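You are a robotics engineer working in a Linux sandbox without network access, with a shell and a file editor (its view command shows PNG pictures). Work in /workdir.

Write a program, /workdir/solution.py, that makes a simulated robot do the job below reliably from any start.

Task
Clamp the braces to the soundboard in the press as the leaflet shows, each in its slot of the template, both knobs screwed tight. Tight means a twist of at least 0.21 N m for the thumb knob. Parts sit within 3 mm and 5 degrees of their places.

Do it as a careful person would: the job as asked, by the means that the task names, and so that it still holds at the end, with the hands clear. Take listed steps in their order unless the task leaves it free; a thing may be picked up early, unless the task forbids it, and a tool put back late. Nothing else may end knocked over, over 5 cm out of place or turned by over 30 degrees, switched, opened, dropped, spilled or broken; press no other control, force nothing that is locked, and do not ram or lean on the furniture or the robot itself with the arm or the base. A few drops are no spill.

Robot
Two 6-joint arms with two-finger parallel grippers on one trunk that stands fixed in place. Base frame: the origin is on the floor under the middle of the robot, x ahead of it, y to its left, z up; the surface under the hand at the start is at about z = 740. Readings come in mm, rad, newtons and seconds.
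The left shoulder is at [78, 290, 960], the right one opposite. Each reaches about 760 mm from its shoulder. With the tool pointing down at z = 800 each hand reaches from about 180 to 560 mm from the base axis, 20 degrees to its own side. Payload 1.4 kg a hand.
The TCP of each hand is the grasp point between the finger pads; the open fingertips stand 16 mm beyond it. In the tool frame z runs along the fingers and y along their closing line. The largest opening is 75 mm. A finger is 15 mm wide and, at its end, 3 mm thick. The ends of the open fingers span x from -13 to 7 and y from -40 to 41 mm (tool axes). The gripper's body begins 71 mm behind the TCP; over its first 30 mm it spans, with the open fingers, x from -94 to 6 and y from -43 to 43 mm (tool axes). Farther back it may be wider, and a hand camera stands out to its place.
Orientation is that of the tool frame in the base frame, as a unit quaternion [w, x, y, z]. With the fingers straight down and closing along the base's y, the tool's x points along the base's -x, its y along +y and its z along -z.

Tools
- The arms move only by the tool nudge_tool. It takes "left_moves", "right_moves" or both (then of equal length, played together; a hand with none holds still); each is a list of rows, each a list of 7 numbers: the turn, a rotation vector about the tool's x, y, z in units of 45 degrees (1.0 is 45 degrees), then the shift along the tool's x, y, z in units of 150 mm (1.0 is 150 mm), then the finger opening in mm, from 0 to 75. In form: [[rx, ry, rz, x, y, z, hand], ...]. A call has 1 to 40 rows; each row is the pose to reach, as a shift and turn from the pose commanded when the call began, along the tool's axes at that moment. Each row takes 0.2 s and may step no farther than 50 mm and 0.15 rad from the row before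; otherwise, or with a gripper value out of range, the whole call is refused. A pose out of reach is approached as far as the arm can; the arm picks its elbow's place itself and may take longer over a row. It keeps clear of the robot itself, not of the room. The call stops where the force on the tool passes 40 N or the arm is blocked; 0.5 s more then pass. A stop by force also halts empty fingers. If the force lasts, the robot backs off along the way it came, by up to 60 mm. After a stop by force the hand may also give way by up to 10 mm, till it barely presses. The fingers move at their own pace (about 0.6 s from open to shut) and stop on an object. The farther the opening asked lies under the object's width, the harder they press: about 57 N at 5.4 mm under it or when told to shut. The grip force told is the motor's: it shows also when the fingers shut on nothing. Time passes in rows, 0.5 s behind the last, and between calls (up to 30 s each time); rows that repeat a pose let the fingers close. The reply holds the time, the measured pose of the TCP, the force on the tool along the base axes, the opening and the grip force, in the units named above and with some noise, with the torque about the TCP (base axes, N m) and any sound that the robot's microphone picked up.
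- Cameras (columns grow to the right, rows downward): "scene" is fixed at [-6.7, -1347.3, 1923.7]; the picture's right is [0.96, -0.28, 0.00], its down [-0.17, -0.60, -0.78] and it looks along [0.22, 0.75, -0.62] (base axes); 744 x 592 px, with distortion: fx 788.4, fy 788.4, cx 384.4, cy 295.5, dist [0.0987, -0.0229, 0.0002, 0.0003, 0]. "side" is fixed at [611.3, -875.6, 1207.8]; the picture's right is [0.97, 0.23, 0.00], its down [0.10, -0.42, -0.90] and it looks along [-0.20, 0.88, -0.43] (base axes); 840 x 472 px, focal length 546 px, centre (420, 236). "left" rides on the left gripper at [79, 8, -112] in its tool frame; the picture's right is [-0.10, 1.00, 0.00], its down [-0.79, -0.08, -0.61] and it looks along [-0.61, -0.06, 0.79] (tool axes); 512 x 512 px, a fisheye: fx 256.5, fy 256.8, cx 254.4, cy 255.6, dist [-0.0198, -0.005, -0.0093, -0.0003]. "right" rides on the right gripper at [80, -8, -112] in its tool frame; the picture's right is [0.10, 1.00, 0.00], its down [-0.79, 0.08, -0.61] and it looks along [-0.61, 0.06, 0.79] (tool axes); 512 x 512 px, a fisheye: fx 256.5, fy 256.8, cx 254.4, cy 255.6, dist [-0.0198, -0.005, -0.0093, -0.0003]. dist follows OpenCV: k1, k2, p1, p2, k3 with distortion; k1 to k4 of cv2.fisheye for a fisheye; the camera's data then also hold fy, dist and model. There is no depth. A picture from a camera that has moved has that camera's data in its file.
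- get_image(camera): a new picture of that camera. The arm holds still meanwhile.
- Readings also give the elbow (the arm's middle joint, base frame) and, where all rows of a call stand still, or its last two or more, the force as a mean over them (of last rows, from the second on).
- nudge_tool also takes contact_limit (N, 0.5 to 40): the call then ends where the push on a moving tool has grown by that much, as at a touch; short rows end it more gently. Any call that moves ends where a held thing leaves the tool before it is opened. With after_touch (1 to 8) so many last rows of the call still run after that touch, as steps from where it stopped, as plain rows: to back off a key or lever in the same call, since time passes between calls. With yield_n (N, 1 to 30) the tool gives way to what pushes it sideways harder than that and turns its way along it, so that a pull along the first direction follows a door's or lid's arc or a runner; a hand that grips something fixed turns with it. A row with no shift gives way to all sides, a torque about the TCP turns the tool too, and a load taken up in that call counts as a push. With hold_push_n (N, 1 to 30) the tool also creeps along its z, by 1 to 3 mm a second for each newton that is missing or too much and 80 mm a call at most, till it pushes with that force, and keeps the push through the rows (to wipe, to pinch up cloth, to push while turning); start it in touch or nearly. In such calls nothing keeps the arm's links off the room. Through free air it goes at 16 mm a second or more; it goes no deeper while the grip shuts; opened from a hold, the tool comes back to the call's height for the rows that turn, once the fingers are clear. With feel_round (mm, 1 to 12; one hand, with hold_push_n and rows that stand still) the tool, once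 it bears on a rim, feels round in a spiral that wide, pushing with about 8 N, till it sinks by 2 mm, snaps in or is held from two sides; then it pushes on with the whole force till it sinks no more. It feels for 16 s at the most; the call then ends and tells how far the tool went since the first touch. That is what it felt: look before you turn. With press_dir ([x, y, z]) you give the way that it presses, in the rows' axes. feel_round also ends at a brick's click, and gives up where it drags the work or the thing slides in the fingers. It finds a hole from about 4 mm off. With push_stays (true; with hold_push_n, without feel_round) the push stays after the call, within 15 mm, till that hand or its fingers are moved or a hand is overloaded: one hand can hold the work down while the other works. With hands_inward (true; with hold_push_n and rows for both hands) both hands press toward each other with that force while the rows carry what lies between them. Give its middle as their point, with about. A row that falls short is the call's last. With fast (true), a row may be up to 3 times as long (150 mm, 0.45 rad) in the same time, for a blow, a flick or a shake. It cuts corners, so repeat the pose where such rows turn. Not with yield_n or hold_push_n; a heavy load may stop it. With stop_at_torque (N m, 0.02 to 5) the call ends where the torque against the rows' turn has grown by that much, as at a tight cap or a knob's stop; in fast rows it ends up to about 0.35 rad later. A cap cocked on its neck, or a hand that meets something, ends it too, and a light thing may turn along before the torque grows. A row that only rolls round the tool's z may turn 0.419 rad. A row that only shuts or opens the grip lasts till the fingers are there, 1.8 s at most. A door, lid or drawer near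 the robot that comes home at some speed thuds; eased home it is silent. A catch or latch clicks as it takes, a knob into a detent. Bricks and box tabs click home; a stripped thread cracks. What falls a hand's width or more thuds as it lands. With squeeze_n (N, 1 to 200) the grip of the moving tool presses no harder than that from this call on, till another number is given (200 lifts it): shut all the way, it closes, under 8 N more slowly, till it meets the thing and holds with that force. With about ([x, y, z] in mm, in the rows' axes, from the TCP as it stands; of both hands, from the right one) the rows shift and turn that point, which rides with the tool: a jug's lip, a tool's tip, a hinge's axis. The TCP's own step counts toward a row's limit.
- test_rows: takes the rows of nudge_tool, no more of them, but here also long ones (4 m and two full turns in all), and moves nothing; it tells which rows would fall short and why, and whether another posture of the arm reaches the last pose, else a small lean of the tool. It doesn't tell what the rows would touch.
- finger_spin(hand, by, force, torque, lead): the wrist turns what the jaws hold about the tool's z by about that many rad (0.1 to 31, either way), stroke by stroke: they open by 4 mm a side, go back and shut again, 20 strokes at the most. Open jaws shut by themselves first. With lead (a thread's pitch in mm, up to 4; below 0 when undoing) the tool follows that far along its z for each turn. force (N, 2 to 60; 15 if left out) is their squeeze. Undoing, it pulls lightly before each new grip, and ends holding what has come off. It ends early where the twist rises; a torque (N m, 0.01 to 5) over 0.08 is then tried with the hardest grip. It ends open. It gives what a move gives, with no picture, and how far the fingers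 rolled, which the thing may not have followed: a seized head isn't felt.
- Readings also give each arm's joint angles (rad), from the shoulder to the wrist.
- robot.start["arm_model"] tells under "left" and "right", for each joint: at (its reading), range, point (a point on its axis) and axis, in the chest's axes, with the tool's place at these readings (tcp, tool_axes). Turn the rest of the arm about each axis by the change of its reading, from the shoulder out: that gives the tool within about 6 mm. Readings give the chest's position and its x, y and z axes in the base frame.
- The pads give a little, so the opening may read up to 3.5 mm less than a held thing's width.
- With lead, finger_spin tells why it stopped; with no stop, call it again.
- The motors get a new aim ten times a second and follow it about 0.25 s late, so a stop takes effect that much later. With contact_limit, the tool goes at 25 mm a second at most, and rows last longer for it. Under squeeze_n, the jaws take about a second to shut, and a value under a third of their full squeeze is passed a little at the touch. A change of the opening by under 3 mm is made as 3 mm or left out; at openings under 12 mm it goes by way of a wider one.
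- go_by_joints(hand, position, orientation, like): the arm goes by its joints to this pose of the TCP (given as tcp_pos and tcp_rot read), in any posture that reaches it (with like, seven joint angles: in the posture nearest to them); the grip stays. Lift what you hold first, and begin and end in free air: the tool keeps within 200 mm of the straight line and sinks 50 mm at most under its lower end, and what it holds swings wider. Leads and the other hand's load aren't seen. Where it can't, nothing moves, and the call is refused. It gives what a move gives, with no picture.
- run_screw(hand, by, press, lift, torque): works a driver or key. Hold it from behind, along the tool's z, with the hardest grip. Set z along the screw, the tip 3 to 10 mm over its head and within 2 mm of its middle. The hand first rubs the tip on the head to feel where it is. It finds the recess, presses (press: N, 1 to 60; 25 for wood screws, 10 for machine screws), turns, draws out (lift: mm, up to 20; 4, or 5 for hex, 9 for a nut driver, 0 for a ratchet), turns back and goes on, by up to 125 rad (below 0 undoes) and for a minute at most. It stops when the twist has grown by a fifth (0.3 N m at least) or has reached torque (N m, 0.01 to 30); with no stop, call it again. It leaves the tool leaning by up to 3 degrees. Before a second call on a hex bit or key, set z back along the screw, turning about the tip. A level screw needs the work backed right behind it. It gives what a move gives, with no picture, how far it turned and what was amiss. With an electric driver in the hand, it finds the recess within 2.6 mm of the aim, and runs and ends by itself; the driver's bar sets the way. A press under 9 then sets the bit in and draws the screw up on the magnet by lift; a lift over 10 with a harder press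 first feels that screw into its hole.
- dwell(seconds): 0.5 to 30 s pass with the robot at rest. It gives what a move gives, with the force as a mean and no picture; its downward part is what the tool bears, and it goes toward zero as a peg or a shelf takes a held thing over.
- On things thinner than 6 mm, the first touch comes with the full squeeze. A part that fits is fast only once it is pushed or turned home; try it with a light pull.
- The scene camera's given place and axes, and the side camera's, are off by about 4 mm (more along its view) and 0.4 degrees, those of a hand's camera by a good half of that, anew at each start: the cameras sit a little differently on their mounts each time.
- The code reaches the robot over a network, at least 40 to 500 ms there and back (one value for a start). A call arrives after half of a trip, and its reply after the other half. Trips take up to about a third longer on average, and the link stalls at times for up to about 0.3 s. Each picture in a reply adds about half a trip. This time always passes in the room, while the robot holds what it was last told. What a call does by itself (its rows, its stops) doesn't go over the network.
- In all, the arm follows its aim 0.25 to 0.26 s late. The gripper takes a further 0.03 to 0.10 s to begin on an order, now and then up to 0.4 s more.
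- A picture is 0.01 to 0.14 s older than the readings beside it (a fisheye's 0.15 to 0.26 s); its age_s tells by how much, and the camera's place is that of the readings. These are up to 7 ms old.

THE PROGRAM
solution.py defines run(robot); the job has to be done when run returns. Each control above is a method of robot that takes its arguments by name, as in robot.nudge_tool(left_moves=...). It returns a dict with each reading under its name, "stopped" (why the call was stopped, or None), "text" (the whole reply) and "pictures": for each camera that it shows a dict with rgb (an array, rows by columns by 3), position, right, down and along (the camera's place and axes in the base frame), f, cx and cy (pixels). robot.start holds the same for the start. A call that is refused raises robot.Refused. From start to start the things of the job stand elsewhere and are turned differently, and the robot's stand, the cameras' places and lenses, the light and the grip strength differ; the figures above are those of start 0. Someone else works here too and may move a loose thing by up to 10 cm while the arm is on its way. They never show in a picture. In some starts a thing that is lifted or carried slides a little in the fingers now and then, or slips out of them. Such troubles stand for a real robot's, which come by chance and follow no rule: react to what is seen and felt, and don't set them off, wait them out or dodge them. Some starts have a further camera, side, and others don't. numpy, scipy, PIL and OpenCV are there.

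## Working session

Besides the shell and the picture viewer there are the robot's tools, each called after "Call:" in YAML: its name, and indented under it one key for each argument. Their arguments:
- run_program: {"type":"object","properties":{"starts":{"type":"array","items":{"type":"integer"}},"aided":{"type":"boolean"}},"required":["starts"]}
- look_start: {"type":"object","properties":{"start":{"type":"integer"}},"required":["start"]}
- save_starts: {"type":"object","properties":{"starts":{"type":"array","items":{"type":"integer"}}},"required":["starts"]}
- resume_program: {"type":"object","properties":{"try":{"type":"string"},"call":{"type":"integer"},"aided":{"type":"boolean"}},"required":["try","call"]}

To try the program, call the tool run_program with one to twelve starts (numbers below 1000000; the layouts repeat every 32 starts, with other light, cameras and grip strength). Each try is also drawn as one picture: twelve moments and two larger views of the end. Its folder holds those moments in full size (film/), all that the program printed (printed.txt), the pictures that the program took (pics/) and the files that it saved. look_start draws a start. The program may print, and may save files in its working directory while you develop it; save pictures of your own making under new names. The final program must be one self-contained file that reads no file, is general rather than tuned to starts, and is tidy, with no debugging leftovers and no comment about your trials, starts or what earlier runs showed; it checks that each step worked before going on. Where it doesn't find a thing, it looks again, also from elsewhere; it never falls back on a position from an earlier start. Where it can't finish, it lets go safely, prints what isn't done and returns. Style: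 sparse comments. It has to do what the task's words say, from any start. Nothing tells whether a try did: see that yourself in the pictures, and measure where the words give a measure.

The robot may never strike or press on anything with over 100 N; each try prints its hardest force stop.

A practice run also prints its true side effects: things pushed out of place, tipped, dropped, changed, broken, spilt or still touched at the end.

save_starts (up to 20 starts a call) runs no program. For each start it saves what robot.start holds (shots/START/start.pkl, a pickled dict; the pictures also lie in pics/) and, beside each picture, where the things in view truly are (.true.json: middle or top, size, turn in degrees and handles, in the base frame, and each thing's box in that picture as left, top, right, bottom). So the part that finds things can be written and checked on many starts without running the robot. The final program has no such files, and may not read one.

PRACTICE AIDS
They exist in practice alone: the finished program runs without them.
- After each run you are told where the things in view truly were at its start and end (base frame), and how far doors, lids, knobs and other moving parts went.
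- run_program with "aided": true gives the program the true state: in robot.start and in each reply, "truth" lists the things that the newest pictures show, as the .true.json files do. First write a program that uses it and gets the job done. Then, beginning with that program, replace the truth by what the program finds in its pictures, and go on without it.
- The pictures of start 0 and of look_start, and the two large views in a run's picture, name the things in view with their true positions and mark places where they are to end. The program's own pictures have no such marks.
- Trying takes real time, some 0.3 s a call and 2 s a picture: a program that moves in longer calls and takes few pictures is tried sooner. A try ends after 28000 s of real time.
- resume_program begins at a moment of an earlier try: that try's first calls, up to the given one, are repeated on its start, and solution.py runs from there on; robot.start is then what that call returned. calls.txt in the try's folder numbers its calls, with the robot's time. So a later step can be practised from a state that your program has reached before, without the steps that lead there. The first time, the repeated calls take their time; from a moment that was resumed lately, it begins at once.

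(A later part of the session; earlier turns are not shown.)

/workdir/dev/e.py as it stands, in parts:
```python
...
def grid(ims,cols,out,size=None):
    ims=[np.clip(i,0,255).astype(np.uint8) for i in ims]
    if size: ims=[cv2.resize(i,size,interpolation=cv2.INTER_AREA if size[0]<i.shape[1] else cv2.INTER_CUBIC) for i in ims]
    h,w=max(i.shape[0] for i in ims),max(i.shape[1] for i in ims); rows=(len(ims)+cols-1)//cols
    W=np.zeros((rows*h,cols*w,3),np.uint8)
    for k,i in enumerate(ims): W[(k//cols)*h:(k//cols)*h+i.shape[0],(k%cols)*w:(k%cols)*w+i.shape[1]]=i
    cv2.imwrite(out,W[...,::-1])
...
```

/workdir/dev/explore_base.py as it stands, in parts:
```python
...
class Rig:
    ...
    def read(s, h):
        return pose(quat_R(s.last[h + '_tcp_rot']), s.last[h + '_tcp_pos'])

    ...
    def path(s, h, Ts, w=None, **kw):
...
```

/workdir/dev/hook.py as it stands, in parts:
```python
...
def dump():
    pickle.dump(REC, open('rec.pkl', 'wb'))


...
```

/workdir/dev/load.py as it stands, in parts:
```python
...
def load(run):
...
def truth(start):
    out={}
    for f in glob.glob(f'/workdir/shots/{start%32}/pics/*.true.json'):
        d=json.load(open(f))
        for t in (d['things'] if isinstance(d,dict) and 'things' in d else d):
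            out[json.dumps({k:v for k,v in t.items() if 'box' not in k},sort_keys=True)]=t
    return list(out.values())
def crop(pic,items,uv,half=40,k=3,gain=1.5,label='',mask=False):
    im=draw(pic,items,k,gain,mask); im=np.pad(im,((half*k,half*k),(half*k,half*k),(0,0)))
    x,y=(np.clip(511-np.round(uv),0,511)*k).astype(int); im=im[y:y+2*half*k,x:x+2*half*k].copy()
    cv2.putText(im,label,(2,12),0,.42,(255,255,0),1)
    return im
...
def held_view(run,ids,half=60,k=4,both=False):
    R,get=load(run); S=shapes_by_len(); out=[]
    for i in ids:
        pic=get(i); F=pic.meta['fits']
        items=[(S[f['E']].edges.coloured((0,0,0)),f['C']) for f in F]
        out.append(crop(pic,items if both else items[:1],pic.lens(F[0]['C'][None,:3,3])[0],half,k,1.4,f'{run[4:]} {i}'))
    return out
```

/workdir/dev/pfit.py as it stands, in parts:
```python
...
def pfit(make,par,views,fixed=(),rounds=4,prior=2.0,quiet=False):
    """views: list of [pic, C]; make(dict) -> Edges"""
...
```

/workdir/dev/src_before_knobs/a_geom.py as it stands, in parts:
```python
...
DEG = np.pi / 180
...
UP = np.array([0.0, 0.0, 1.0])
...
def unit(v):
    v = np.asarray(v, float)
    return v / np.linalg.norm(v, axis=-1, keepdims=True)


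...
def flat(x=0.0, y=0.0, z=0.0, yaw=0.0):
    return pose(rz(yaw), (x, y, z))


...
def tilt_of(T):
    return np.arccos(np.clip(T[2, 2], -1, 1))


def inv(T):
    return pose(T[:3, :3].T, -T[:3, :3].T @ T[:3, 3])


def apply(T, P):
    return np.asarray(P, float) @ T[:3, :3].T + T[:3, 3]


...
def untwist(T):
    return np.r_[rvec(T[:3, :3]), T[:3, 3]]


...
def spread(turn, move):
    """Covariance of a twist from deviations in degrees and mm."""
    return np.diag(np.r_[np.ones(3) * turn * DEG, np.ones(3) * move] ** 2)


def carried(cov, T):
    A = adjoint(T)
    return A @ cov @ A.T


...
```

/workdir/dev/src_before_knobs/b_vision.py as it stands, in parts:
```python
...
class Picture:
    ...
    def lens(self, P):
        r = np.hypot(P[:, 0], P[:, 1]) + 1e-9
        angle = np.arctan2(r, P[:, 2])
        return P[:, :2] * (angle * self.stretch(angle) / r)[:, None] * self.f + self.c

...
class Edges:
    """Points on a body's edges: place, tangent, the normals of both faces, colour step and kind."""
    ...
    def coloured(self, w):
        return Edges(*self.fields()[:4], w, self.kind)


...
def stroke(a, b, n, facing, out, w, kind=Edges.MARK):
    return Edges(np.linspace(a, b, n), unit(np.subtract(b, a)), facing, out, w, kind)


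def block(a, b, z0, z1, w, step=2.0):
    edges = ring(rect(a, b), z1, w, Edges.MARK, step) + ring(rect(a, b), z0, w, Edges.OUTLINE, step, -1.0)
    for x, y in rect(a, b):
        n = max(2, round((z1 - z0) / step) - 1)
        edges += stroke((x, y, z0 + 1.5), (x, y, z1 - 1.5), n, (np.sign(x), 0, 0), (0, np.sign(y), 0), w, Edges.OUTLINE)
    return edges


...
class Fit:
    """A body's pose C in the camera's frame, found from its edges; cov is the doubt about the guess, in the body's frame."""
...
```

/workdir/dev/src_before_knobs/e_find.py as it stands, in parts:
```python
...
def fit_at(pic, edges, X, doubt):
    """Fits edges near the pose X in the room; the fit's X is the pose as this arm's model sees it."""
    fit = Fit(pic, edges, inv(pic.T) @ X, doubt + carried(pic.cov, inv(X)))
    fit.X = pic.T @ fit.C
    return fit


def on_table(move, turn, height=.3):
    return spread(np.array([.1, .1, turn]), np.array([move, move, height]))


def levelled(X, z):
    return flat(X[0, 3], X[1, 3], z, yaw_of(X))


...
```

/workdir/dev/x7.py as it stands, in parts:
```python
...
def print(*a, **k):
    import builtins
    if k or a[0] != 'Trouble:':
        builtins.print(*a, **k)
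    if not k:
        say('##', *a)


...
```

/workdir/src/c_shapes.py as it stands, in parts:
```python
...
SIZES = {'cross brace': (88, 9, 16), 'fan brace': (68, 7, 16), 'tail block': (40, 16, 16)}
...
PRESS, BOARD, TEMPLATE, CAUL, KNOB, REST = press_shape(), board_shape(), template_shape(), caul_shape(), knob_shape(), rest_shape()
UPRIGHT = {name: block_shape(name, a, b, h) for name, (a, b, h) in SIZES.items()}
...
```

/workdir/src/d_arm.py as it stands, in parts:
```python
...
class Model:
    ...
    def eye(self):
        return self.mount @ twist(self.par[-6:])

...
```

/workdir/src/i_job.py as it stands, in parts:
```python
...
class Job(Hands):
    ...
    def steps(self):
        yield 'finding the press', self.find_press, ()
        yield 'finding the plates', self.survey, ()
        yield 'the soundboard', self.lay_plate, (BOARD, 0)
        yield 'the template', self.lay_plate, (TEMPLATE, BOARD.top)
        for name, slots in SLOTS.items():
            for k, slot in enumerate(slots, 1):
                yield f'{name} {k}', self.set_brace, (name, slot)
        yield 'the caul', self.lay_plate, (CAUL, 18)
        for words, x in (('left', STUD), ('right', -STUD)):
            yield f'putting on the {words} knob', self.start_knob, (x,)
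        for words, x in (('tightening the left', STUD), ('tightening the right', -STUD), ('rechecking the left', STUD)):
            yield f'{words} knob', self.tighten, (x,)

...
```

View /tmp/a.png

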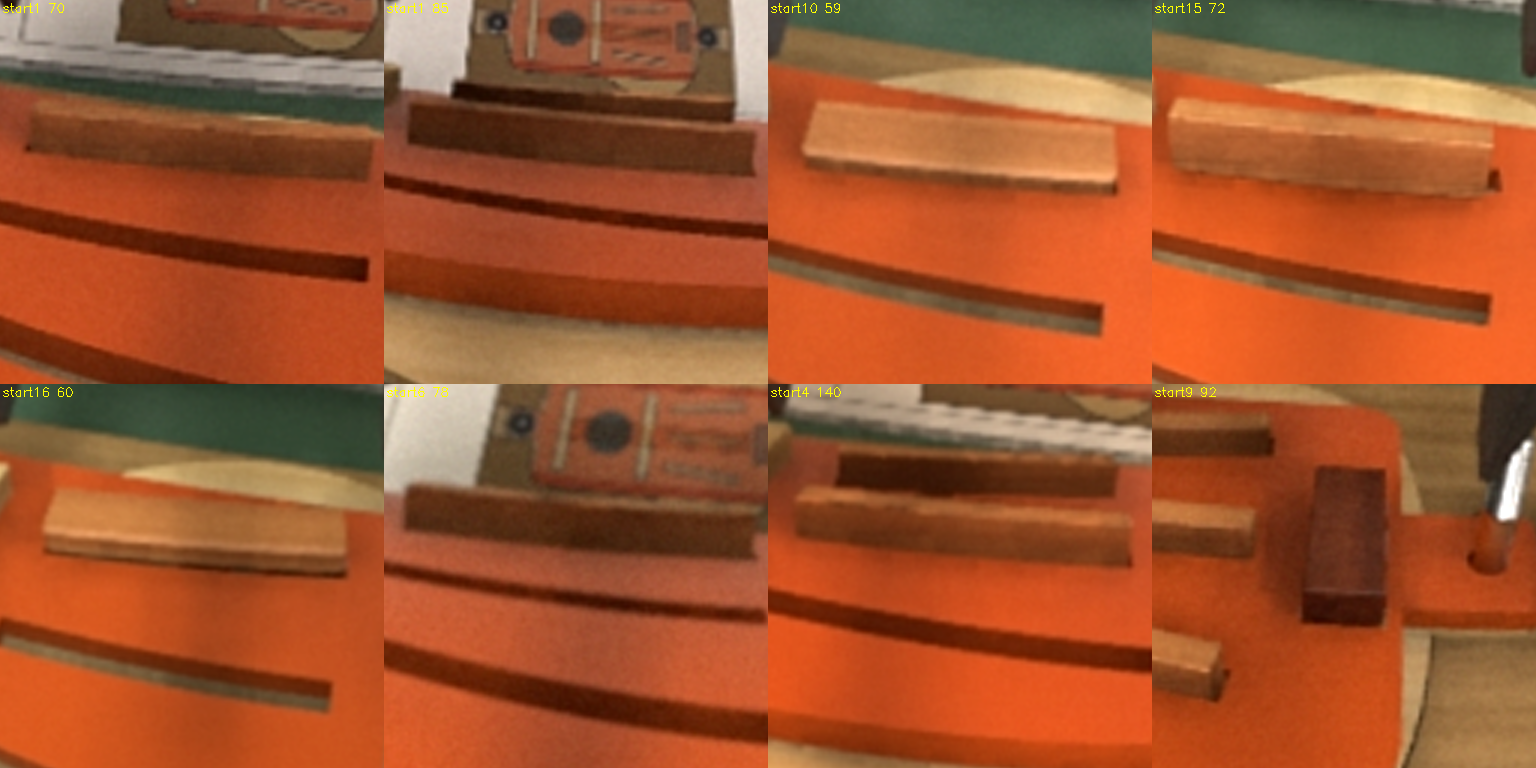

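```bash
cd /workdir && for d in runs/022_start*; do echo "== ${d#runs/022_}: $(grep -h 'took' $d/log.txt | sed -e 's/.*took //' -e 's/ brace//' -e 's/ block//' -e 's/soundboard/board/' | awk '{gsub(/\[|\]/," "); printf "%s %s t%s (%d,%d) s%d; ", $1,substr($2,1,1),$4,$5,$6,$9}')"; done; sed -n '/took fan/,$p' runs/022_start10/log.txt | cut -c1-230 | head -14;  sed -n '/took fan/,$p' runs/022_start15/log.txt | cut -c1-230 | head -14
```

```text
== start1: board l t15 (36,36) s30; board l t30 (91,16) s52; template r t45 (-62,32) s55; cross r t35 (15,0) s9; cross l t35 (15,0) s9; cross r t40 (15,0) s9; fan r t40 (0,0) s68; fan r t35 (0,0) s68; 
== start10: board l t5 (36,-36) s30; template r t25 (-62,32) s55; cross l t25 (0,0) s9; cross r t35 (15,0) s9; fan r t30 (0,0) s68; 
== start12: board l t10 (36,36) s30; board l t25 (91,16) s52; template r t5 (-62,32) s55; cross r t5 (0,0) s9; cross r t25 (0,0) s9; 
== start15: board l t5 (36,36) s30; board l t10 (84,32) s55; template r t30 (46,41) s37; cross r t35 (15,0) s9; cross r t20 (-15,0) s9; fan r t25 (0,0) s68; 
== start16: board l t20 (36,-36) s30; board l t25 (84,32) s55; template r t25 (-62,32) s55; cross r t25 (0,0) s9; cross l t20 (0,0) s9; cross r t30 (0,0) s9; fan r t30 (0,0) s68; 
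== start19: board l t10 (36,36) s30; board l t30 (91,16) s52; template r t20 (-62,32) s55; cross r t35 (15,0) s9; cross r t25 (0,0) s9; cross r t30 (0,0) s9; fan r t30 (0,0) s68; fan r t30 (0,0) s7; fan r t30 (10,0) s7; fan r t20 (0,0) s7; tail r t25 (0,0) s40; caul r t40 (0,0) s22; caul r t40 (0,0) s22; knob l t25 (0,0) s30; knob l t0 (0,0) s30; knob r t20 (0,0) s30; 
== start2: board l t5 (36,-36) s30; template r t20 (-62,32) s55; 
== start3: board l t25 (36,36) s30; board l t45 (91,16) s52; 
== start4: board l t30 (36,36) s30; board l t40 (84,32) s55; template r t50 (-62,32) s55; cross r t5 (0,0) s9; cross l t30 (0,0) s9; cross r t5 (0,0) s9; cross l t35 (-15,0) s9; fan r t45 (0,0) s68; fan r t40 (0,0) s68; fan r t40 (0,0) s68; fan r t40 (0,0) s68; 
== start6: board l t10 (36,-36) s30; board l t15 (84,32) s55; template r t30 (-62,32) s55; cross r t5 (0,0) s9; cross l t20 (0,0) s9; cross r t35 (15,0) s9; fan r t35 (0,0) s68; 
== start7: board l t5 (36,36) s30; board l t10 (84,32) s55; template r t5 (-62,32) s55; cross r t25 (0,0) s9; cross r t20 (0,0) s9; fan r t-5 (0,0) s7; fan r t-20 (-20,0) s7; fan r t35 (10,0) s7; fan r t10 (0,0) s7; tail r t40 (6,0) s16; caul r t20 (0,0) s22; knob l t20 (0,0) s30; knob l t50 (0,0) s30; 
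== start9: board l t15 (36,-36) s30; board l t15 (84,32) s55; template r t30 (-62,32) s55; cross l t30 (-30,0) s9; cross r t35 (15,0) s9; fan r t35 (0,0) s68; fan r t35 (10,0) s7; fan r t35 (0,0) s68; tail r t25 (3,0) s16; 
[412s c201 p53] took fan brace right tilt 30 [ 0.    0.   12.73] span 68.0 width 67.0 calls 7
[431s c210 p54]    mend 7 [-0.52 -0.34  0.33  0.19  0.05  0.58]
[444s c218 p55]    mend 7 [-0.14  0.08  0.24  0.1   0.    0.56]
[453s c224 p56]    mend 5 [-0.16 -0.15  0.1   0.    0.    0.58]
[453s c225 p57]    keys [ 0.6  -0.81  9.5   0.61 -1.4  10.78] shares [0.78, 0.93]
[456s c226 p57]    rub True [0.2 0.  3.9]
[484s c233 p57]    rub False [ 3.1 -1.3  3.2] [-0.5 -1.8  3. ] [ 1.7 -6.1  2.2] [ 0.9 -0.7  2.5] [ 3.4 -4.   3.2] [-0.9  0.5  2.7] [ 1.6 -3.3  3.2]
[484s c234 p58]    keys [ 0.2  -4.83  3.8   0.2  -4.43  3.49] shares [0.78, 0.87]
[492s c239 p59] ## Trouble: the fan brace is not at its place
[498s c242 p59] again fan brace [  0.     0.     1.69 512.31  43.37 766.  ] [([398, -400, 748], -17, 0), ([522, 46, 777], -83, 83), ([591, -396, 748], 113, 0)]
[508s c245 p60] ## Trouble: the fan brace is not where it was
[514s c248 p60] again fan brace [  0.     0.     1.69 512.31  43.37 766.  ] [([398, -400, 748], -17, 0), ([522, 46, 777], -83, 83), ([591, -396, 748], 113, 0)]
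[516s c250 p61] ## Trouble: the fan brace is not where it was
[523s c253 p61] again fan brace [  0.     0.     1.69 512.31  43.37 766.  ] [([398, -400, 748], -17, 0), ([522, 46, 777], -83, 83), ([591, -396, 748], 113, 0)]
[424s c250 p67] took fan brace right tilt 25 [ 0.    0.   12.43] span 68.0 width 67.0 calls 10
[432s c255 p68]    mend 3 [-0.36 -0.15  0.04 -0.22  0.02  0.  ]
[434s c257 p69]    mend 1 [-0.24  0.27 -0.01 -0.22  0.    0.  ]
[434s c258 p70]    keys [ 0.93 -2.06 12.61  0.93 -2.24 13.54] shares [0.78, 0.9]
[437s c259 p70]    rub True [-0.5  0.9  4.2]
[464s c266 p70]    rub False [ 4.3 -0.4  3.1] [-1.2 -3.5  3.4] [ 0.7 -5.8  3.2] [ 2.9 -4.8  3.4] [ 4.5 -7.2  2.6] [ 0.8 -4.   3.6] [ 2.2 -3.7  3.1]
[464s c267 p71]    keys [ 3.9  -5.61  2.54  3.9  -5.69  2.19] shares [0.7, 0.91, 0.95]
[470s c272 p72] proud fan brace [3.74 3.09] [0.86, 0.46, 0.59, 0.73, 0.65] [([514, -51, 781], -83, 0)]
[470s c272 p72] ## Trouble: the fan brace is not down in its slot
[476s c275 p72] again fan brace [  0.    -0.01   1.72 521.73 -43.36 769.86] [([514, -51, 781], -83, 0), ([585, -460, 748], -109, 0), ([443, -509, 748], -40, 0)]
[478s c277 p73] ## Trouble: the fan brace is not where it was
[483s c280 p73] again fan brace [  0.    -0.01   1.72 521.73 -43.36 769.86] [([514, -51, 781], -83, 0), ([585, -460, 748], -109, 0), ([443, -509, 748], -40, 0)]
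[485s c282 p74] ## Trouble: the fan brace is not where it was
[491s c285 p74] again fan brace [  0.    -0.01   1.72 521.73 -43.36 769.86] [([514, -51, 781], -83, 0), ([585, -460, 748], -109, 0), ([443, -509, 748], -40, 0)]
```

```bash
cd /workdir && cat > /tmp/v.py <<'EOF'
exec(open('/workdir/dev/load.py').read())
ims=held_view('022_start10',[53,54,57,58],64,3,True)+held_view('022_start15',[67,68,70,71],64,3,True)
grid(ims,4,'/tmp/a.png')
for run,ids in (('022_start10',range(53,59)),('022_start15',range(67,72))):
    R,get=load(run)
    for i in ids:
        m=R['pics'][i]; F=m['fits']
        t=[t for t in m['truth'] if t['name']=='fan brace' and t['centre'][2]>755]
        X=m['T']@F[0]['C']
        print(i,[(x['centre'],x['yaw'],x['tilt']) for x in t],apply(X,[0,0,8]).round(1),round(tilt_of(X)/DEG,1), untwist(m['eye']@F[0]['C'])[3:])
EOF
python3 /tmp/v.py
```

```text
53 [([534.0, -442.0, 774.0], -98.0, 0)] [ 524.3 -448.   775.7] 1.0 [ 7.9  -0.03 24.2 ]
54 [([514.0, 52.0, 791.0], -83.0, 1)] [507.5  49.7 790.8] 0.6 [ 7.92  0.03 24.21]
55 [([513.0, 45.0, 787.0], -82.0, 2)] [512.5  43.9 783.3] 6.8 [ 3.01  0.17 30.36]
56 [([512.0, 46.0, 787.0], -83.0, 1)] [512.1  44.4 783.7] 6.5 [ 3.02  0.2  30.36]
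57 [([513.0, 45.0, 788.0], -83.0, 1)] [512.8  43.8 784.6] 6.7 [ 3.01  0.18 30.36]
58 [([516.0, 45.0, 782.0], -84.0, 7)] [515.8  45.  777.8] 1.0 [ 2.75  0.18 30.34]
67 [([501.0, -316.0, 776.0], -40.0, 1)] [ 511.3 -305.5  776.3] 0.4 [ 6.23  0.06 24.35]
68 [([508.0, -51.0, 794.0], -82.0, 0)] [518.9 -40.2 790. ] 0.4 [ 2.27  0.11 30.04]
69 [([514.0, -56.0, 791.0], -83.0, 2)] [524.1 -42.8 787.4] 1.8 [ 2.24  0.09 30.03]
70 [([513.0, -54.0, 791.0], -83.0, 1)] [523.4 -41.  787.3] 1.2 [ 2.23  0.09 30.03]
71 [([514.0, -51.0, 781.0], -83.0, 1)] [524.9 -39.6 777.2] 0.9 [ 2.1  -0.01 30.33]
```

View /tmp/a.png

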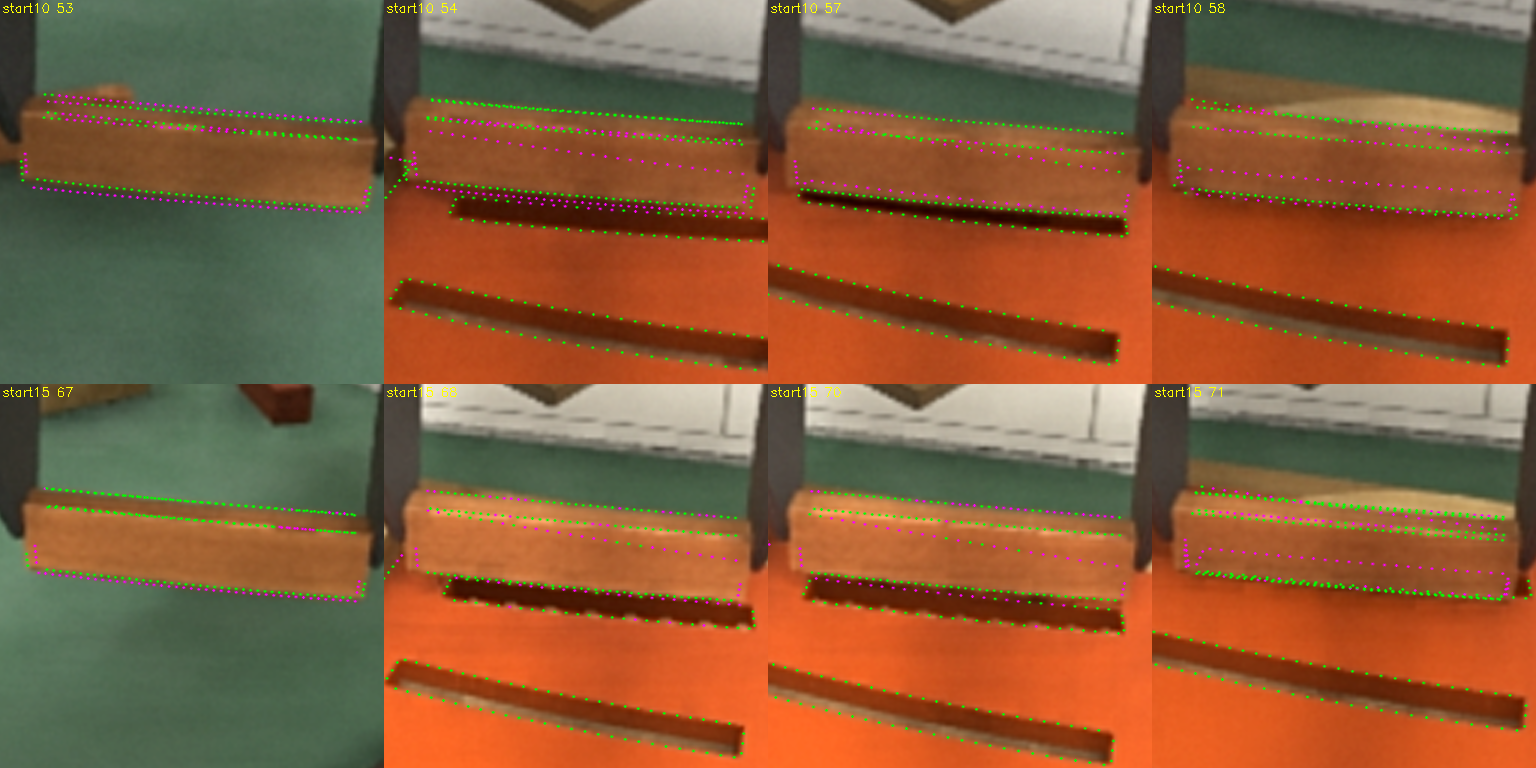

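```bash
cd /workdir && cat dev/pfit.py; cat > /tmp/v.py <<'EOF'
exec(open('/workdir/dev/load.py').read())
ims=[]
def grab(run,i,k=0):
    R,get=load(run); pic=get(i); F=pic.meta['fits']
    ims.append(crop(pic,[],pic.lens(apply(F[k]['C'],[[0,0,8]]))[0],48,4,1.3,f'{run[4:]} {i}'))
for a in (('022_start7',76),('022_start7',84),('022_start7',58),('022_start7',110),('022_start19',106),('022_start19',133),('022_start9',70),('022_start9',87)): grab(*a)
grid(ims,4,'/tmp/a.png')
EOF
python3 /tmp/v.py
```

```text
exec(open('/workdir/dev/load.py').read())
def pfit(make,par,views,fixed=(),rounds=4,prior=2.0,quiet=False):
    """views: list of [pic, C]; make(dict) -> Edges"""
    keys=[k for k in par if k not in fixed]; par={k:v+(k in keys)*np.random.uniform(-.02,.02) for k,v in par.items()}; p0=np.array([par[k] for k in keys])
    for it in range(rounds):
        E=make(par); D=[]
        for k in keys:
            for e in (.003,-.003,.0003):
                E2=make({**par,k:par[k]+e})
                if len(E2.P)==len(E.P): break
            D.append((E2.P-E.P)/e)
        D=np.array(D); H=np.eye(len(keys))/prior**2; g=-H@(np.array([par[k] for k in keys])-p0); rs=[]; sh=[]
        for v in views:
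            pic=v[0]; f=Fit(pic,E,v[1],spread(.5,.7),3); v[1]=f.C; sh.append(f.share)
            idx,uv,n,J=locate(pic,E,f.C); off,st=find_edges(pic,uv,n,E.w[idx],E.kind[idx]==2,2.5)
            w=(st>4)/(1+(off/.6)**2)**2/.5**2; A=np.einsum('knj,nj->nk',D[:,idx],J[:,3:])
            Hc=np.linalg.inv((J.T*w)@J+np.linalg.inv(spread(5,10))); B=(A.T*w)@J
            H+=(A.T*w)@A-B@Hc@B.T; g+=(A.T*w)@off-B@Hc@((J.T*w)@off); rs+=list(off[(st>4)&(abs(off)<1.5)])
        x=np.linalg.solve(H,g); sd=np.sqrt(np.diag(np.linalg.inv(H)))
        for k,d in zip(keys,x): par[k]+=d
    print('rms',np.std(rs).round(3),'shares',np.round(sh,2))
    print(' '.join(f'{k}={par[k]:.2f}({s:.2f})' for k,s in zip(keys,sd)))
    return par
```

View /tmp/a.png

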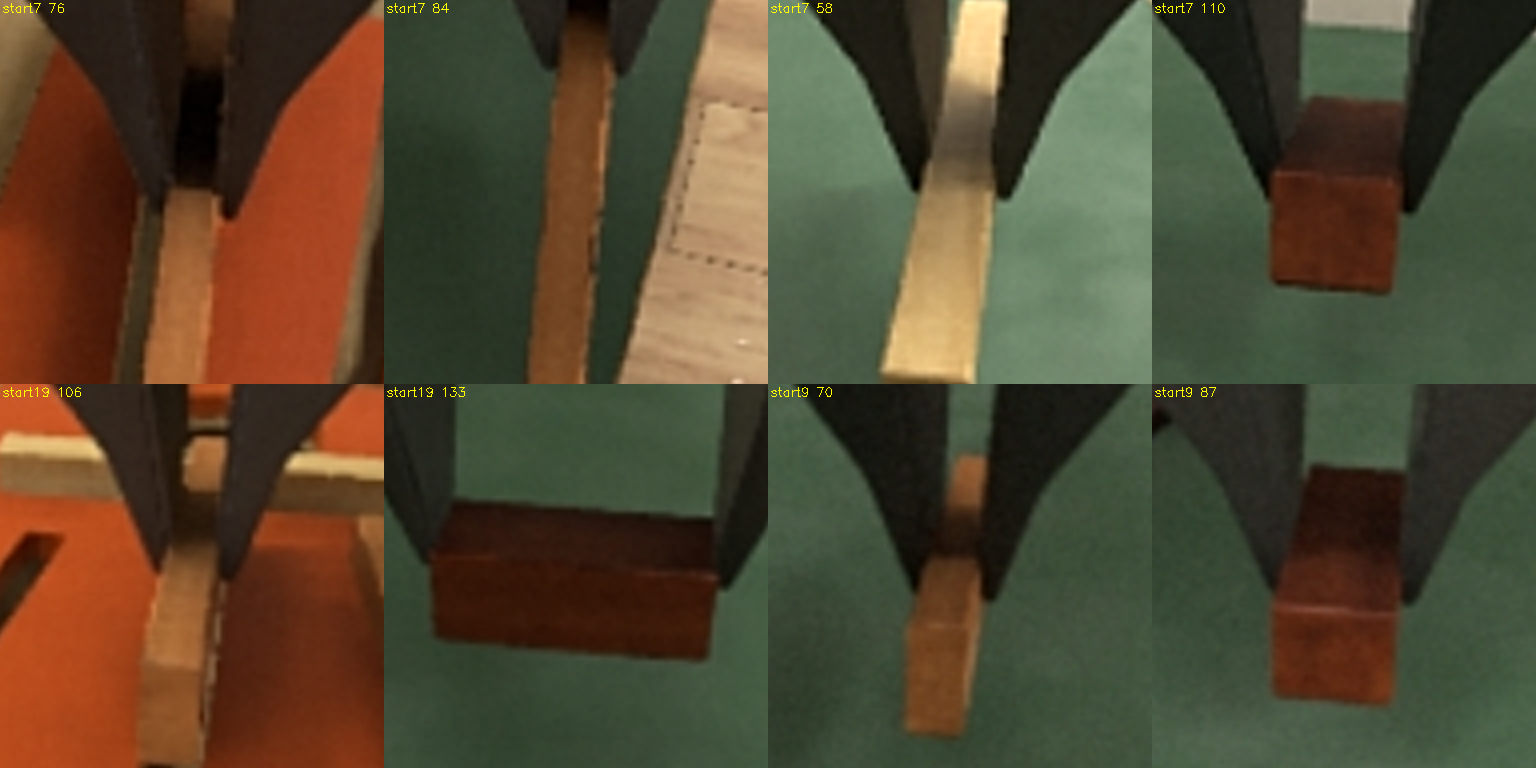

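```bash
cd /workdir && cat > /tmp/v.py <<'EOF'
exec(open('/workdir/dev/pfit.py').read())
def bevelled(size, c, w, step):
    half, edges = np.array(size) / 2, []
    for axis, i, j in ((0, 1, 2), (1, 2, 0), (2, 0, 1)):
        along = np.eye(3)[axis] * (half[axis] - 2)
        for u, v in itertools.product((np.eye(3)[i], -np.eye(3)[i]), (np.eye(3)[j], -np.eye(3)[j])):
            for face, other in ((u, v), (v, u)):
                p = (u + v) * half - c * other + UP * half
                edges.append(stroke(p - along, p + along, 1 + round(size[axis] / step - 2), face, unit(u + v), w, Edges.OUTLINE))
    return sum(edges[1:], edges[0])
V={n:{'hand':[],'table':[]} for n in SIZES}
L={len(UPRIGHT[n].edges.P):n for n in SIZES}
for run in sorted(glob.glob('/workdir/runs/022_*')):
    R,get=load(os.path.basename(run))
    for i,m in enumerate(R['pics']):
        F=m['fits']
        if len(F)==1 and F[0]['E'] in L and F[0]['share']>.55:
            n=L[F[0]['E']]
            V[n]['hand' if m['width']<SIZES[n][0]+2 and np.linalg.norm(F[0]['C'][:3,3])<172 else 'table'].append([get(i),F[0]['C']])
        elif len(F)==2 and F[0]['E'] in L and F[0]['share']>.55 and np.linalg.norm(F[0]['C'][:3,3])<165 and m['width']<SIZES[L[F[0]['E']]][0]+2 and F[1]['E'] in L:
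            V[L[F[0]['E']]]['hand'].append([get(i),F[0]['C']])
for n,(a,b,h) in SIZES.items():
    for k,views in V[n].items():
        print(n,k,len(views))
        if views: pfit(lambda p:bevelled((p['a'],p['b'],p['h']),p['c'],(0,0,0),1.5),dict(a=a,b=b,h=h,c=.5),views[:16],fixed=('a',),rounds=5)
EOF
python3 /tmp/v.py | cut -c1-150
```

```text
cross brace hand 24
rms 0.327 shares [0.92 0.83 0.8  0.95 0.8  0.89 0.98 0.93 0.85 0.66 0.84 0.94 0.95 0.97 0.95 0.95]
b=9.20(0.18) h=14.02(0.72) c=-0.16(0.62)
cross brace table 27
rms 0.241 shares [1.   0.96 0.93 0.99 0.95 0.99 0.98 0.96 0.96 0.96 0.99 0.9  0.94 0.96 0.97 0.92]
b=8.74(0.10) h=13.50(0.60) c=-0.12(0.59)
fan brace hand 17
rms 0.353 shares [0.96 0.95 0.95 0.96 0.84 0.96 0.9  0.88 0.8  0.95 0.62 0.94 0.86 0.88 0.92 0.95]
b=7.60(0.14) h=16.67(0.27) c=1.99(0.51)
fan brace table 21
rms 0.237 shares [1.   1.   1.   1.   1.   1.   0.96 0.96 0.89 1.   0.94 1.   0.88 1.   0.96 0.91]
b=6.91(0.14) h=14.35(0.37) c=-0.05(0.28)
tail block hand 2
rms 0.157 shares [1. 1.]
b=16.08(0.63) h=15.79(1.51) c=0.71(1.31)
tail block table 3
rms 0.297 shares [1.   0.89 1.  ]
b=16.08(0.25) h=13.89(0.92) c=-0.28(0.56)
```

```bash
cd /workdir && python3 - <<'EOF'
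s=open('/tmp/v.py').read()
s=s.replace("p = (u + v) * half - c * other + UP * half","p = (u + v) * half - (c[2] if axis == 2 else c[0] if (u + v)[2] > 0 else c[1]) * other + UP * half")
s=s[:s.index('for n,(a,b,h) in SIZES.items():')]+'''
pickle.dump(0,open('/tmp/x','wb'))
for n,(a,b,h) in SIZES.items():
    views=V[n]['hand'][:24]+V[n]['table'][:24]
    print(n,len(views))
    pfit(lambda p:bevelled((p['a'],p['b'],p['h']),(p['t'],p['u'],p['v']),(0,0,0),1.5),dict(a=a,b=b,h=h,t=1,u=.6,v=.6),views,fixed=('a','h'),rounds=5)
    pfit(lambda p:bevelled((p['a'],p['b'],p['h']),(p['t'],p['t'],p['t']),(0,0,0),1.5),dict(a=a,b=b,h=h,t=1),views,fixed=('a','h','b'),rounds=4)
'''
open('/tmp/v.py','w').write(s)
EOF
python3 /tmp/v.py | grep -v "^ " | cut -c1-100; python3 -c "
exec(open('/workdir/dev/load.py').read())
print({t['name']:t['size'] for t in truth(0)})"
```

```text
cross brace 48
rms 0.264 shares [0.94 0.93 0.68 0.96 0.78 0.93 0.99 0.95 0.89 0.71 0.85 0.91 0.94 1.   0.97 0.94 0.
b=8.74(0.06) t=0.66(0.69) u=1.72(0.85) v=-0.33(0.25)
rms 0.268 shares [0.94 0.93 0.74 0.96 0.82 0.92 0.97 0.95 0.89 0.69 0.85 0.9  0.93 0.89 0.97 0.9  0.
t=1.45(0.21)
fan brace 38
rms 0.293 shares [1.   0.97 0.95 0.94 0.73 0.98 0.85 0.89 0.82 0.95 0.96 0.94 0.71 0.75 0.93 0.69 1.
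b=6.92(0.10) t=2.54(0.66) u=-0.51(0.50) v=0.28(0.26)
rms 0.299 shares [1.   0.97 0.95 0.96 0.79 0.92 0.8  0.92 0.85 0.93 0.89 0.96 0.7  0.81 0.92 0.77 1.
t=0.95(0.07)
tail block 5
rms 0.194 shares [1. 1. 1. 1. 1.]
b=16.12(0.21) t=1.14(1.09) u=0.41(0.98) v=-0.57(0.55)
rms 0.197 shares [1. 1. 1. 1. 1.]
t=0.81(0.10)
{'spruce soundboard': [288.0, 170.0, 2.0], 'orange template': [288.0, 119.0, 7.0], 'cross brace': [88.0, 9.0, 16.0], 'tail block': [40.0, 16.0, 16.0], 'fan brace': [68.0, 7.0, 16.0], 'clear caul': [320.0, 100.0, 34.0], 'thumb knob': [31.0, 31.0, 17.0], 'press base': [328.0, 184.0, 69.0], 'brace holder': [80.0, 298.0, 7.0], 'soundboard rest': [80.0, 164.0, 24.0], 'template rest': [80.0, 164.0, 24.0]}
```

```bash
cd /workdir && cat > /tmp/w.py <<'EOF'
exec(open('/workdir/dev/load.py').read())
L={len(UPRIGHT[n].edges.P):n for n in SIZES}
c=[]
for run in sorted(glob.glob('/workdir/runs/022_*')):
    R,get=load(os.path.basename(run))
    for i,m in enumerate(R['pics']):
        F=m['fits']
        if len(F)==1 and F[0]['E'] in L and F[0]['share']>.55 and L[F[0]['E']]!='tail block':
            n=L[F[0]['E']]; eye=inv(F[0]['C'])[:3,3]; end=np.array([np.sign(eye[0])*SIZES[n][0]/2,0,8]); d=eye-end
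            c.append((abs(d[0])/np.linalg.norm(d)**2,run[-10:],i,get,F[0]['C'],end,n))
c.sort(key=lambda t:-t[0]); ims=[]
for s,run,i,get,C,end,n in c[:10]:
    pic=get(i); ims.append(crop(pic,[],pic.lens(apply(C,[end]))[0],24,6,1.3,f'{run} {i} {n[:3]}'))
grid(ims,5,'/tmp/a.png')
EOF
python3 /tmp/w.py
```

```text
(no output)
```

View /tmp/a.png

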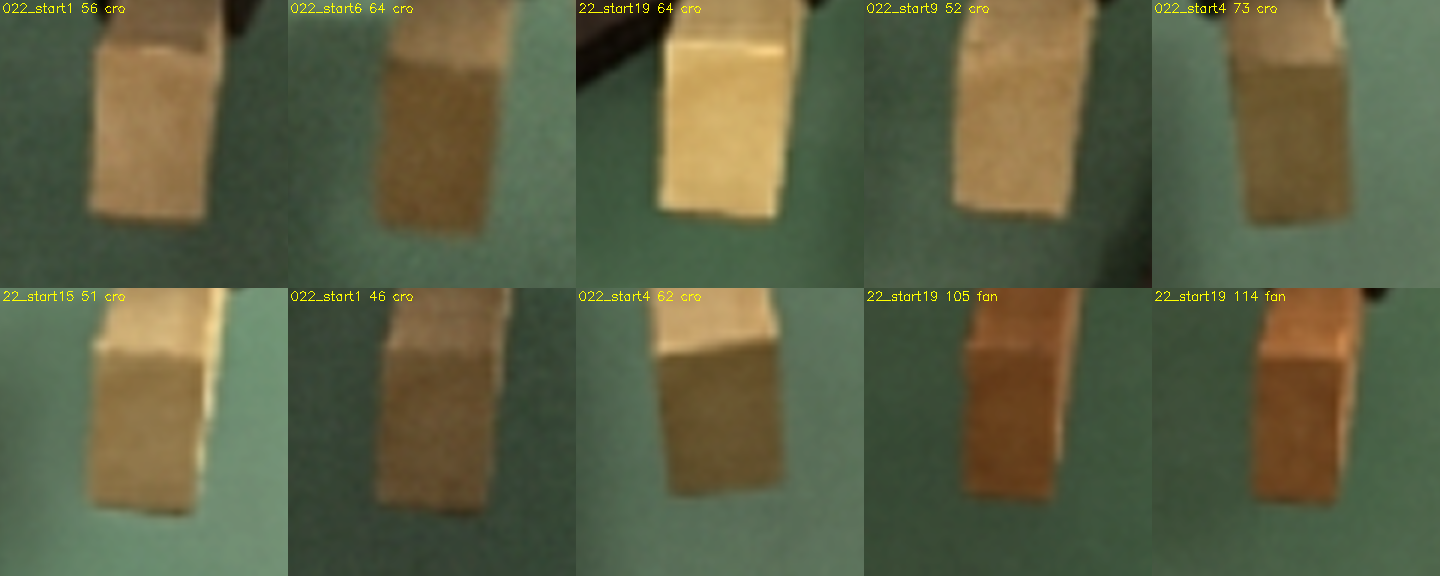

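```bash
cd /workdir && cat > /tmp/w.py <<'EOF'
exec(open('/workdir/dev/load.py').read())
L={len(UPRIGHT[n].edges.P):n for n in SIZES}
D=[]
for run in sorted(glob.glob('/workdir/runs/022_*')):
    R,get=load(os.path.basename(run)); prev=None
    for i,m in enumerate(R['pics']):
        F=m['fits']
        if F and F[0]['E'] in L and m['width']<SIZES[L[F[0]['E']]][0]+2 and np.linalg.norm(F[0]['guess'][:3,3])<185 and len(F)<4 and m['width']<69:
            n=L[F[0]['E']]
            base=F[-1] if F[-1]['E']==len(TEMPLATE.edges.P) else None
            D.append(dict(run=run[-11:],i=i,n=n,pic=get(i),guess=F[0]['guess'],C=F[-2 if base else -1]['C'],base=base and base['C'],truth=m['truth'],eye=m['eye'],width=m['width'],first=base is None))
        if len(F)==5 and F[1]['E'] in L and F[0]['E']==len(TEMPLATE.edges.P):
            D.append(dict(run=run[-11:],i=i,n=L[F[1]['E']],pic=get(i),guess=F[1]['guess'],base=F[0]['C'],truth=m['truth'],proud=True))
pickle.dump([{**d,'pic':d['pic'].__dict__} for d in D],open('/tmp/D.pkl','wb')); print(len(D))
EOF
python3 /tmp/w.py
cat > /tmp/v.py <<'EOF'
exec(open('/workdir/dev/load.py').read())
D=pickle.load(open('/tmp/D.pkl','rb'))
for d in D:
    p=object.__new__(Picture); p.__dict__=d['pic']; d['pic']=p
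def err(d,C):
    T=[t for t in d['truth'] if t['name']=='orange template']
    B=[t for t in d['truth'] if t['name']==d['n'] and t['centre'][2]>775]
    if not T or not B: return None
    X=flat(*T[0]['centre'][:2],766,np.pi/2)@inv(d['base'])
    p=apply(X@C,[0,0,8]); b=min(B,key=lambda t:np.linalg.norm(t['centre']-p)); ahead=unit(X[:2,2]); e=p-b['centre']
    return np.array([e[:2]@ahead,e[2]])
for inset in (0,.85):
    rows=[]; C=None; out=[]
    for d in D:
        if 'proud' in d: continue
        a,b,h=SIZES[d['n']]; E=block(a,b,inset,h-inset,(0,0,0),1.5)
        if d['first']:
            G=d['eye']@d['guess']; f=Fit(d['pic'],E,d['guess'],carried(spread(np.array([.8,.7,.8]),.5),inv(G))); C=f.C; done=False; G0=d['guess']; sh=f.share
        elif not done:
            e=err(d,C)
            if e is not None: rows.append(np.r_[e,err(d,G0),sh]); done=True; out.append(f"{d['run'][-7:]} {d['n'][:3]} w{d['width']:.0f} {e} prior {err(d,G0)} {sh:.2f}")
    rows=np.array(rows); print(inset,len(rows),'mean',rows.mean(0),'sd',rows.std(0))
print('\n'.join('   '.join(out[k:k+2]) for k in range(0,len(out),2)))
EOF
python3 /tmp/v.py
```

```text
333
0 44 mean [ 1.27 -1.2   1.22 -1.26  0.72] sd [1.36 1.43 1.43 1.49 0.14]
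0.85 44 mean [ 1.24 -1.07  1.22 -1.26  0.73] sd [1.4  1.53 1.43 1.49 0.13]
_start1 cro w8 [-1.95 -1.92] prior [-2.09 -2.07] 0.52   _start1 cro w8 [ 1.06 -1.06] prior [ 1.09 -0.94] 0.77
_start1 fan w67 [-0.42 -5.07] prior [-0.6  -4.74] 0.67   _start1 fan w67 [ 1.25 -0.23] prior [ 1.36 -0.67] 0.70
start10 cro w8 [ 0.33 -3.39] prior [ 0.13 -3.71] 0.69   start10 cro w8 [ 2.66 -0.7 ] prior [ 2.67 -0.71] 0.65
start10 fan w67 [0.74 0.1 ] prior [ 0.43 -0.78] 0.77   start12 cro w8 [ 4.29 -1.53] prior [ 4.31 -1.48] 0.69
start15 cro w8 [ 1.32 -0.06] prior [ 1.29 -0.12] 0.80   start15 cro w8 [ 2.06 -0.65] prior [ 2.33 -0.75] 0.97
start15 fan w67 [ 1.26 -0.23] prior [ 1.29 -1.06] 0.77   start16 cro w8 [ 0.88 -0.35] prior [ 0.38 -0.78] 0.86
start16 cro w8 [ 2.9  -1.56] prior [ 2.76 -2.14] 0.67   start16 fan w67 [ 0.93 -0.17] prior [ 1.09 -0.58] 0.83
start19 cro w8 [ 3.99 -3.19] prior [ 4.08 -3.19] 0.63   start19 cro w8 [ 1.16 -1.3 ] prior [ 1.09 -1.66] 0.74
start19 cro w8 [-0.53  2.23] prior [-0.1   2.47] 0.79   start19 fan w67 [ 0.76 -0.28] prior [ 0.83 -0.73] 0.81
start19 fan w6 [ 2.71 -1.7 ] prior [ 2.63 -1.93] 0.92   start19 fan w6 [ 3.71 -2.64] prior [ 3.83 -2.55] 0.55
start19 fan w6 [-0.98  1.77] prior [-1.07  1.58] 0.74   start19 tai w39 [-0.46  0.38] prior [-0.23  0.22] 0.73
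_start4 cro w8 [-0.06 -1.39] prior [-0.48 -1.78] 0.93   _start4 cro w8 [ 0.24 -1.14] prior [ 0.28 -1.09] 0.67
_start4 fan w67 [0.71 0.34] prior [1.   0.02] 0.67   _start4 fan w67 [ 1.23 -0.57] prior [ 1.25 -0.57] 0.43
_start4 fan w67 [1.7  0.44] prior [1.8  0.28] 0.65   _start4 fan w67 [ 1.84 -0.13] prior [ 2.11 -0.05] 0.46
_start6 cro w8 [1.29 0.04] prior [ 0.72 -0.13] 0.92   _start6 cro w8 [2.35 0.4 ] prior [2.14 0.09] 0.80
_start6 fan w67 [0.1  0.21] prior [0.44 0.07] 0.61   _start7 cro w8 [ 1.29 -2.25] prior [ 1.29 -2.31] 0.67
_start7 cro w8 [ 2.85 -4.23] prior [ 2.75 -4.52] 0.64   _start7 fan w6 [ 0.43 -3.25] prior [ 0.09 -3.22] 0.99
_start7 fan w6 [-0.39 -1.61] prior [-0.76 -1.52] 0.86   _start7 fan w6 [ 2.69 -3.66] prior [ 2.67 -3.74] 0.75
_start7 fan w6 [-1.03  1.01] prior [-0.93  0.97] 0.68   _start7 tai w15 [ 2.62 -1.53] prior [ 2.37 -2.15] 0.65
_start9 cro w8 [ 1.96 -2.37] prior [ 1.94 -1.67] 0.81   _start9 cro w8 [ 0.98 -1.19] prior [ 1.01 -1.35] 0.75
_start9 fan w67 [ 1.32 -0.09] prior [ 1.6  -0.79] 0.79   _start9 fan w6 [ 4.01 -3.12] prior [ 3.87 -3.46] 0.67
_start9 fan w67 [ 0.35 -1.  ] prior [ 0.36 -1.45] 0.44   _start9 tai w15 [ 0.56 -0.37] prior [ 0.47 -0.78] 0.83
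```

```bash
cd /workdir && python3 - <<'EOF'
s=open('/tmp/w.py').read()
s=s.replace("first=base is None))","first=base is None,sight=get(i-1).__dict__ if base is None else None))")
open('/tmp/w.py','w').write(s)
s=open('/tmp/v.py').read()
s=s[:s.index('for inset')]+'''
def mk(dd):
    p=object.__new__(Picture); p.__dict__=dd; return p
for inset in (0,.85):
  for hd in (.6,.2):
    rows=[]; C=None; out=[]
    for d in D:
        if 'proud' in d: continue
        a,b,h=SIZES[d['n']]; E=block(a,b,inset,h-inset,(0,0,0),1.5)
        if d['first']:
            sp=mk(d['sight']); F=sp.meta['fits'][0]; Xold=sp.T@F['C']; X0=sp.T@F['guess']
            X0=levelled(Xold,744 if X0[2,3]>742.5 else 740)
            fs=fit_at(sp,E.coloured((1,-.55,-.1)),X0,on_table(1.5,1,hd))
            G0=d['guess']@inv(Xold)@fs.X; dz=fs.X[2,3]-X0[2,3]
            G=d['eye']@G0; f=Fit(d['pic'],E,G0,carried(spread(np.array([.8,.7,.8]),.5),inv(G))); C=f.C; done=False; sh=f.share
        elif not done:
            e=err(d,C)
            if e is not None: rows.append(np.r_[e,err(d,G0),dz,sh]); done=True; out.append(f"{d['run'][-7:]} {d['n'][:3]} w{d['width']:.0f} {e} dz {dz:.1f} old {Xold[2,3]-740:.1f} {(sp.T@F['guess'])[2,3]-740:.1f} {fs.share:.2f} {sh:.2f}")
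    rows=np.array(rows); print(inset,hd,len(rows),'mean',rows.mean(0),'sd',rows.std(0))
print('\\n'.join('   '.join(out[k:k+2]) for k in range(0,len(out),2)))
'''
open('/tmp/v.py','w').write(s)
EOF
python3 /tmp/w.py; python3 /tmp/v.py
```

```text
333
0 0.6 44 mean [ 1.33 -2.91  1.27 -2.99  0.02  0.71] sd [1.52 5.38 1.59 5.38 1.05 0.16]
0 0.2 44 mean [ 1.32 -2.89  1.25 -2.97  0.04  0.71] sd [1.53 5.4  1.59 5.4  1.   0.16]
0.85 0.6 44 mean [ 1.17 -2.49  1.2  -2.57  0.43  0.72] sd [1.38 5.53 1.41 5.55 1.2  0.16]
0.85 0.2 44 mean [ 1.19 -2.49  1.22 -2.58  0.42  0.72] sd [1.38 5.53 1.41 5.54 1.14 0.16]
_start1 cro w8 [-1.64 -1.38] dz -0.7 old -1.3 0.0 0.96 0.55   _start1 cro w8 [ 1.09 -0.02] dz -0.7 old -1.5 -1.0 0.77 0.90
_start1 fan w67 [-0.72 -3.24] dz 0.2 old -0.8 -1.6 0.87 0.62   _start1 fan w67 [ 0.88 -0.1 ] dz 1.1 old 0.3 -0.4 1.00 0.79
start10 cro w8 [ 0.77 -3.54] dz -0.4 old -0.4 -0.1 0.90 0.63   start10 cro w8 [ 1.97 -0.21] dz 1.8 old 1.2 -0.9 0.98 0.66
start10 fan w67 [0.52 0.29] dz 2.3 old 1.6 1.0 0.99 0.84   start12 cro w8 [ 3.85 -1.01] dz -0.7 old -1.4 0.0 1.00 0.69
start15 cro w8 [1.43 0.01] dz 1.8 old 1.4 -0.9 1.00 0.79   start15 cro w8 [ 2.3  -1.16] dz 0.1 old 0.6 -0.6 0.98 0.97
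start15 fan w67 [ 1.01 -0.  ] dz 0.6 old -0.2 -1.2 1.00 0.81   start16 cro w8 [0.73 0.28] dz -1.6 old -2.4 -0.0 1.00 0.87
start16 cro w8 [ 2.75 -1.63] dz 0.8 old 1.1 -0.5 0.82 0.68   start16 fan w67 [ 0.8  -0.06] dz 2.5 old 1.8 -0.3 1.00 0.85
start19 cro w8 [ 4.04 -2.23] dz -0.7 old -1.0 -0.8 0.98 0.84   start19 cro w8 [ 1.43 -1.55] dz 0.9 old 0.9 -0.8 0.98 0.74
start19 cro w8 [ -1.58 -21.92] dz -0.0 old 28.4 29.1 0.47 0.30   start19 fan w67 [ 0.55 -0.13] dz 2.9 old 2.2 -0.2 1.00 0.80
start19 fan w6 [ 2.62 -1.58] dz -0.7 old -0.9 -0.5 0.99 0.95   start19 fan w6 [ 3.28 -2.47] dz -0.3 old -0.4 -1.6 0.98 0.73
start19 fan w6 [ -1.81 -22.91] dz -0.0 old 28.5 28.4 0.58 0.40   start19 tai w39 [-0.25  0.59] dz 1.3 old 1.0 0.3 0.70 0.51
_start4 cro w8 [ 0.66 -2.07] dz -0.3 old 0.2 0.0 0.96 0.92   _start4 cro w8 [ 1.15 -1.2 ] dz -0.3 old -0.0 0.0 0.98 0.65
_start4 fan w67 [0.86 0.63] dz 2.2 old 1.5 0.9 0.98 0.70   _start4 fan w67 [1.6  0.27] dz 0.6 old 0.2 -0.4 0.95 0.60
_start4 fan w67 [1.21 0.7 ] dz 1.4 old 0.5 -0.2 1.00 0.69   _start4 fan w67 [2.06 0.39] dz 1.0 old 0.4 -0.2 1.00 0.42
_start6 cro w8 [ 1.95 -1.24] dz -0.5 old 0.6 0.0 0.95 0.90   _start6 cro w8 [2.58 0.34] dz 1.6 old 1.4 -0.4 0.99 0.79
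_start6 fan w67 [0.05 0.32] dz 0.8 old 0.1 -0.0 1.00 0.56   _start7 cro w8 [ 1.82 -2.25] dz 0.5 old 0.0 -0.3 0.95 0.69
_start7 cro w8 [ 2.76 -2.92] dz -1.7 old -2.7 -1.1 0.98 0.74   _start7 fan w6 [ 0.45 -3.33] dz -0.8 old -0.7 0.1 0.98 0.99
_start7 fan w6 [-0.3 -1.1] dz 0.1 old -0.5 -0.5 0.90 0.85   _start7 fan w6 [ 2.65 -2.43] dz -1.0 old -1.9 -0.4 0.91 0.73
_start7 fan w6 [ -1.26 -22.41] dz -0.0 old 27.5 27.6 0.58 0.43   _start7 tai w15 [ 1.13 -0.76] dz 1.4 old 0.3 0.6 0.94 0.67
_start9 cro w8 [ 1.86 -2.65] dz -0.7 old -0.2 -0.1 0.96 0.84   _start9 cro w8 [ 1.85 -1.11] dz -0.6 old -0.4 -0.2 0.98 0.81
_start9 fan w67 [1.24 0.04] dz 0.3 old -0.3 -0.1 0.98 0.81   _start9 fan w6 [ 3.38 -4.01] dz -0.0 old 0.5 -0.4 0.98 0.67
_start9 fan w67 [ 0.09 -0.65] dz 1.6 old 0.8 0.5 0.98 0.46   _start9 tai w15 [ 0.43 -0.23] dz 2.4 old 2.2 0.3 0.96 0.83
```

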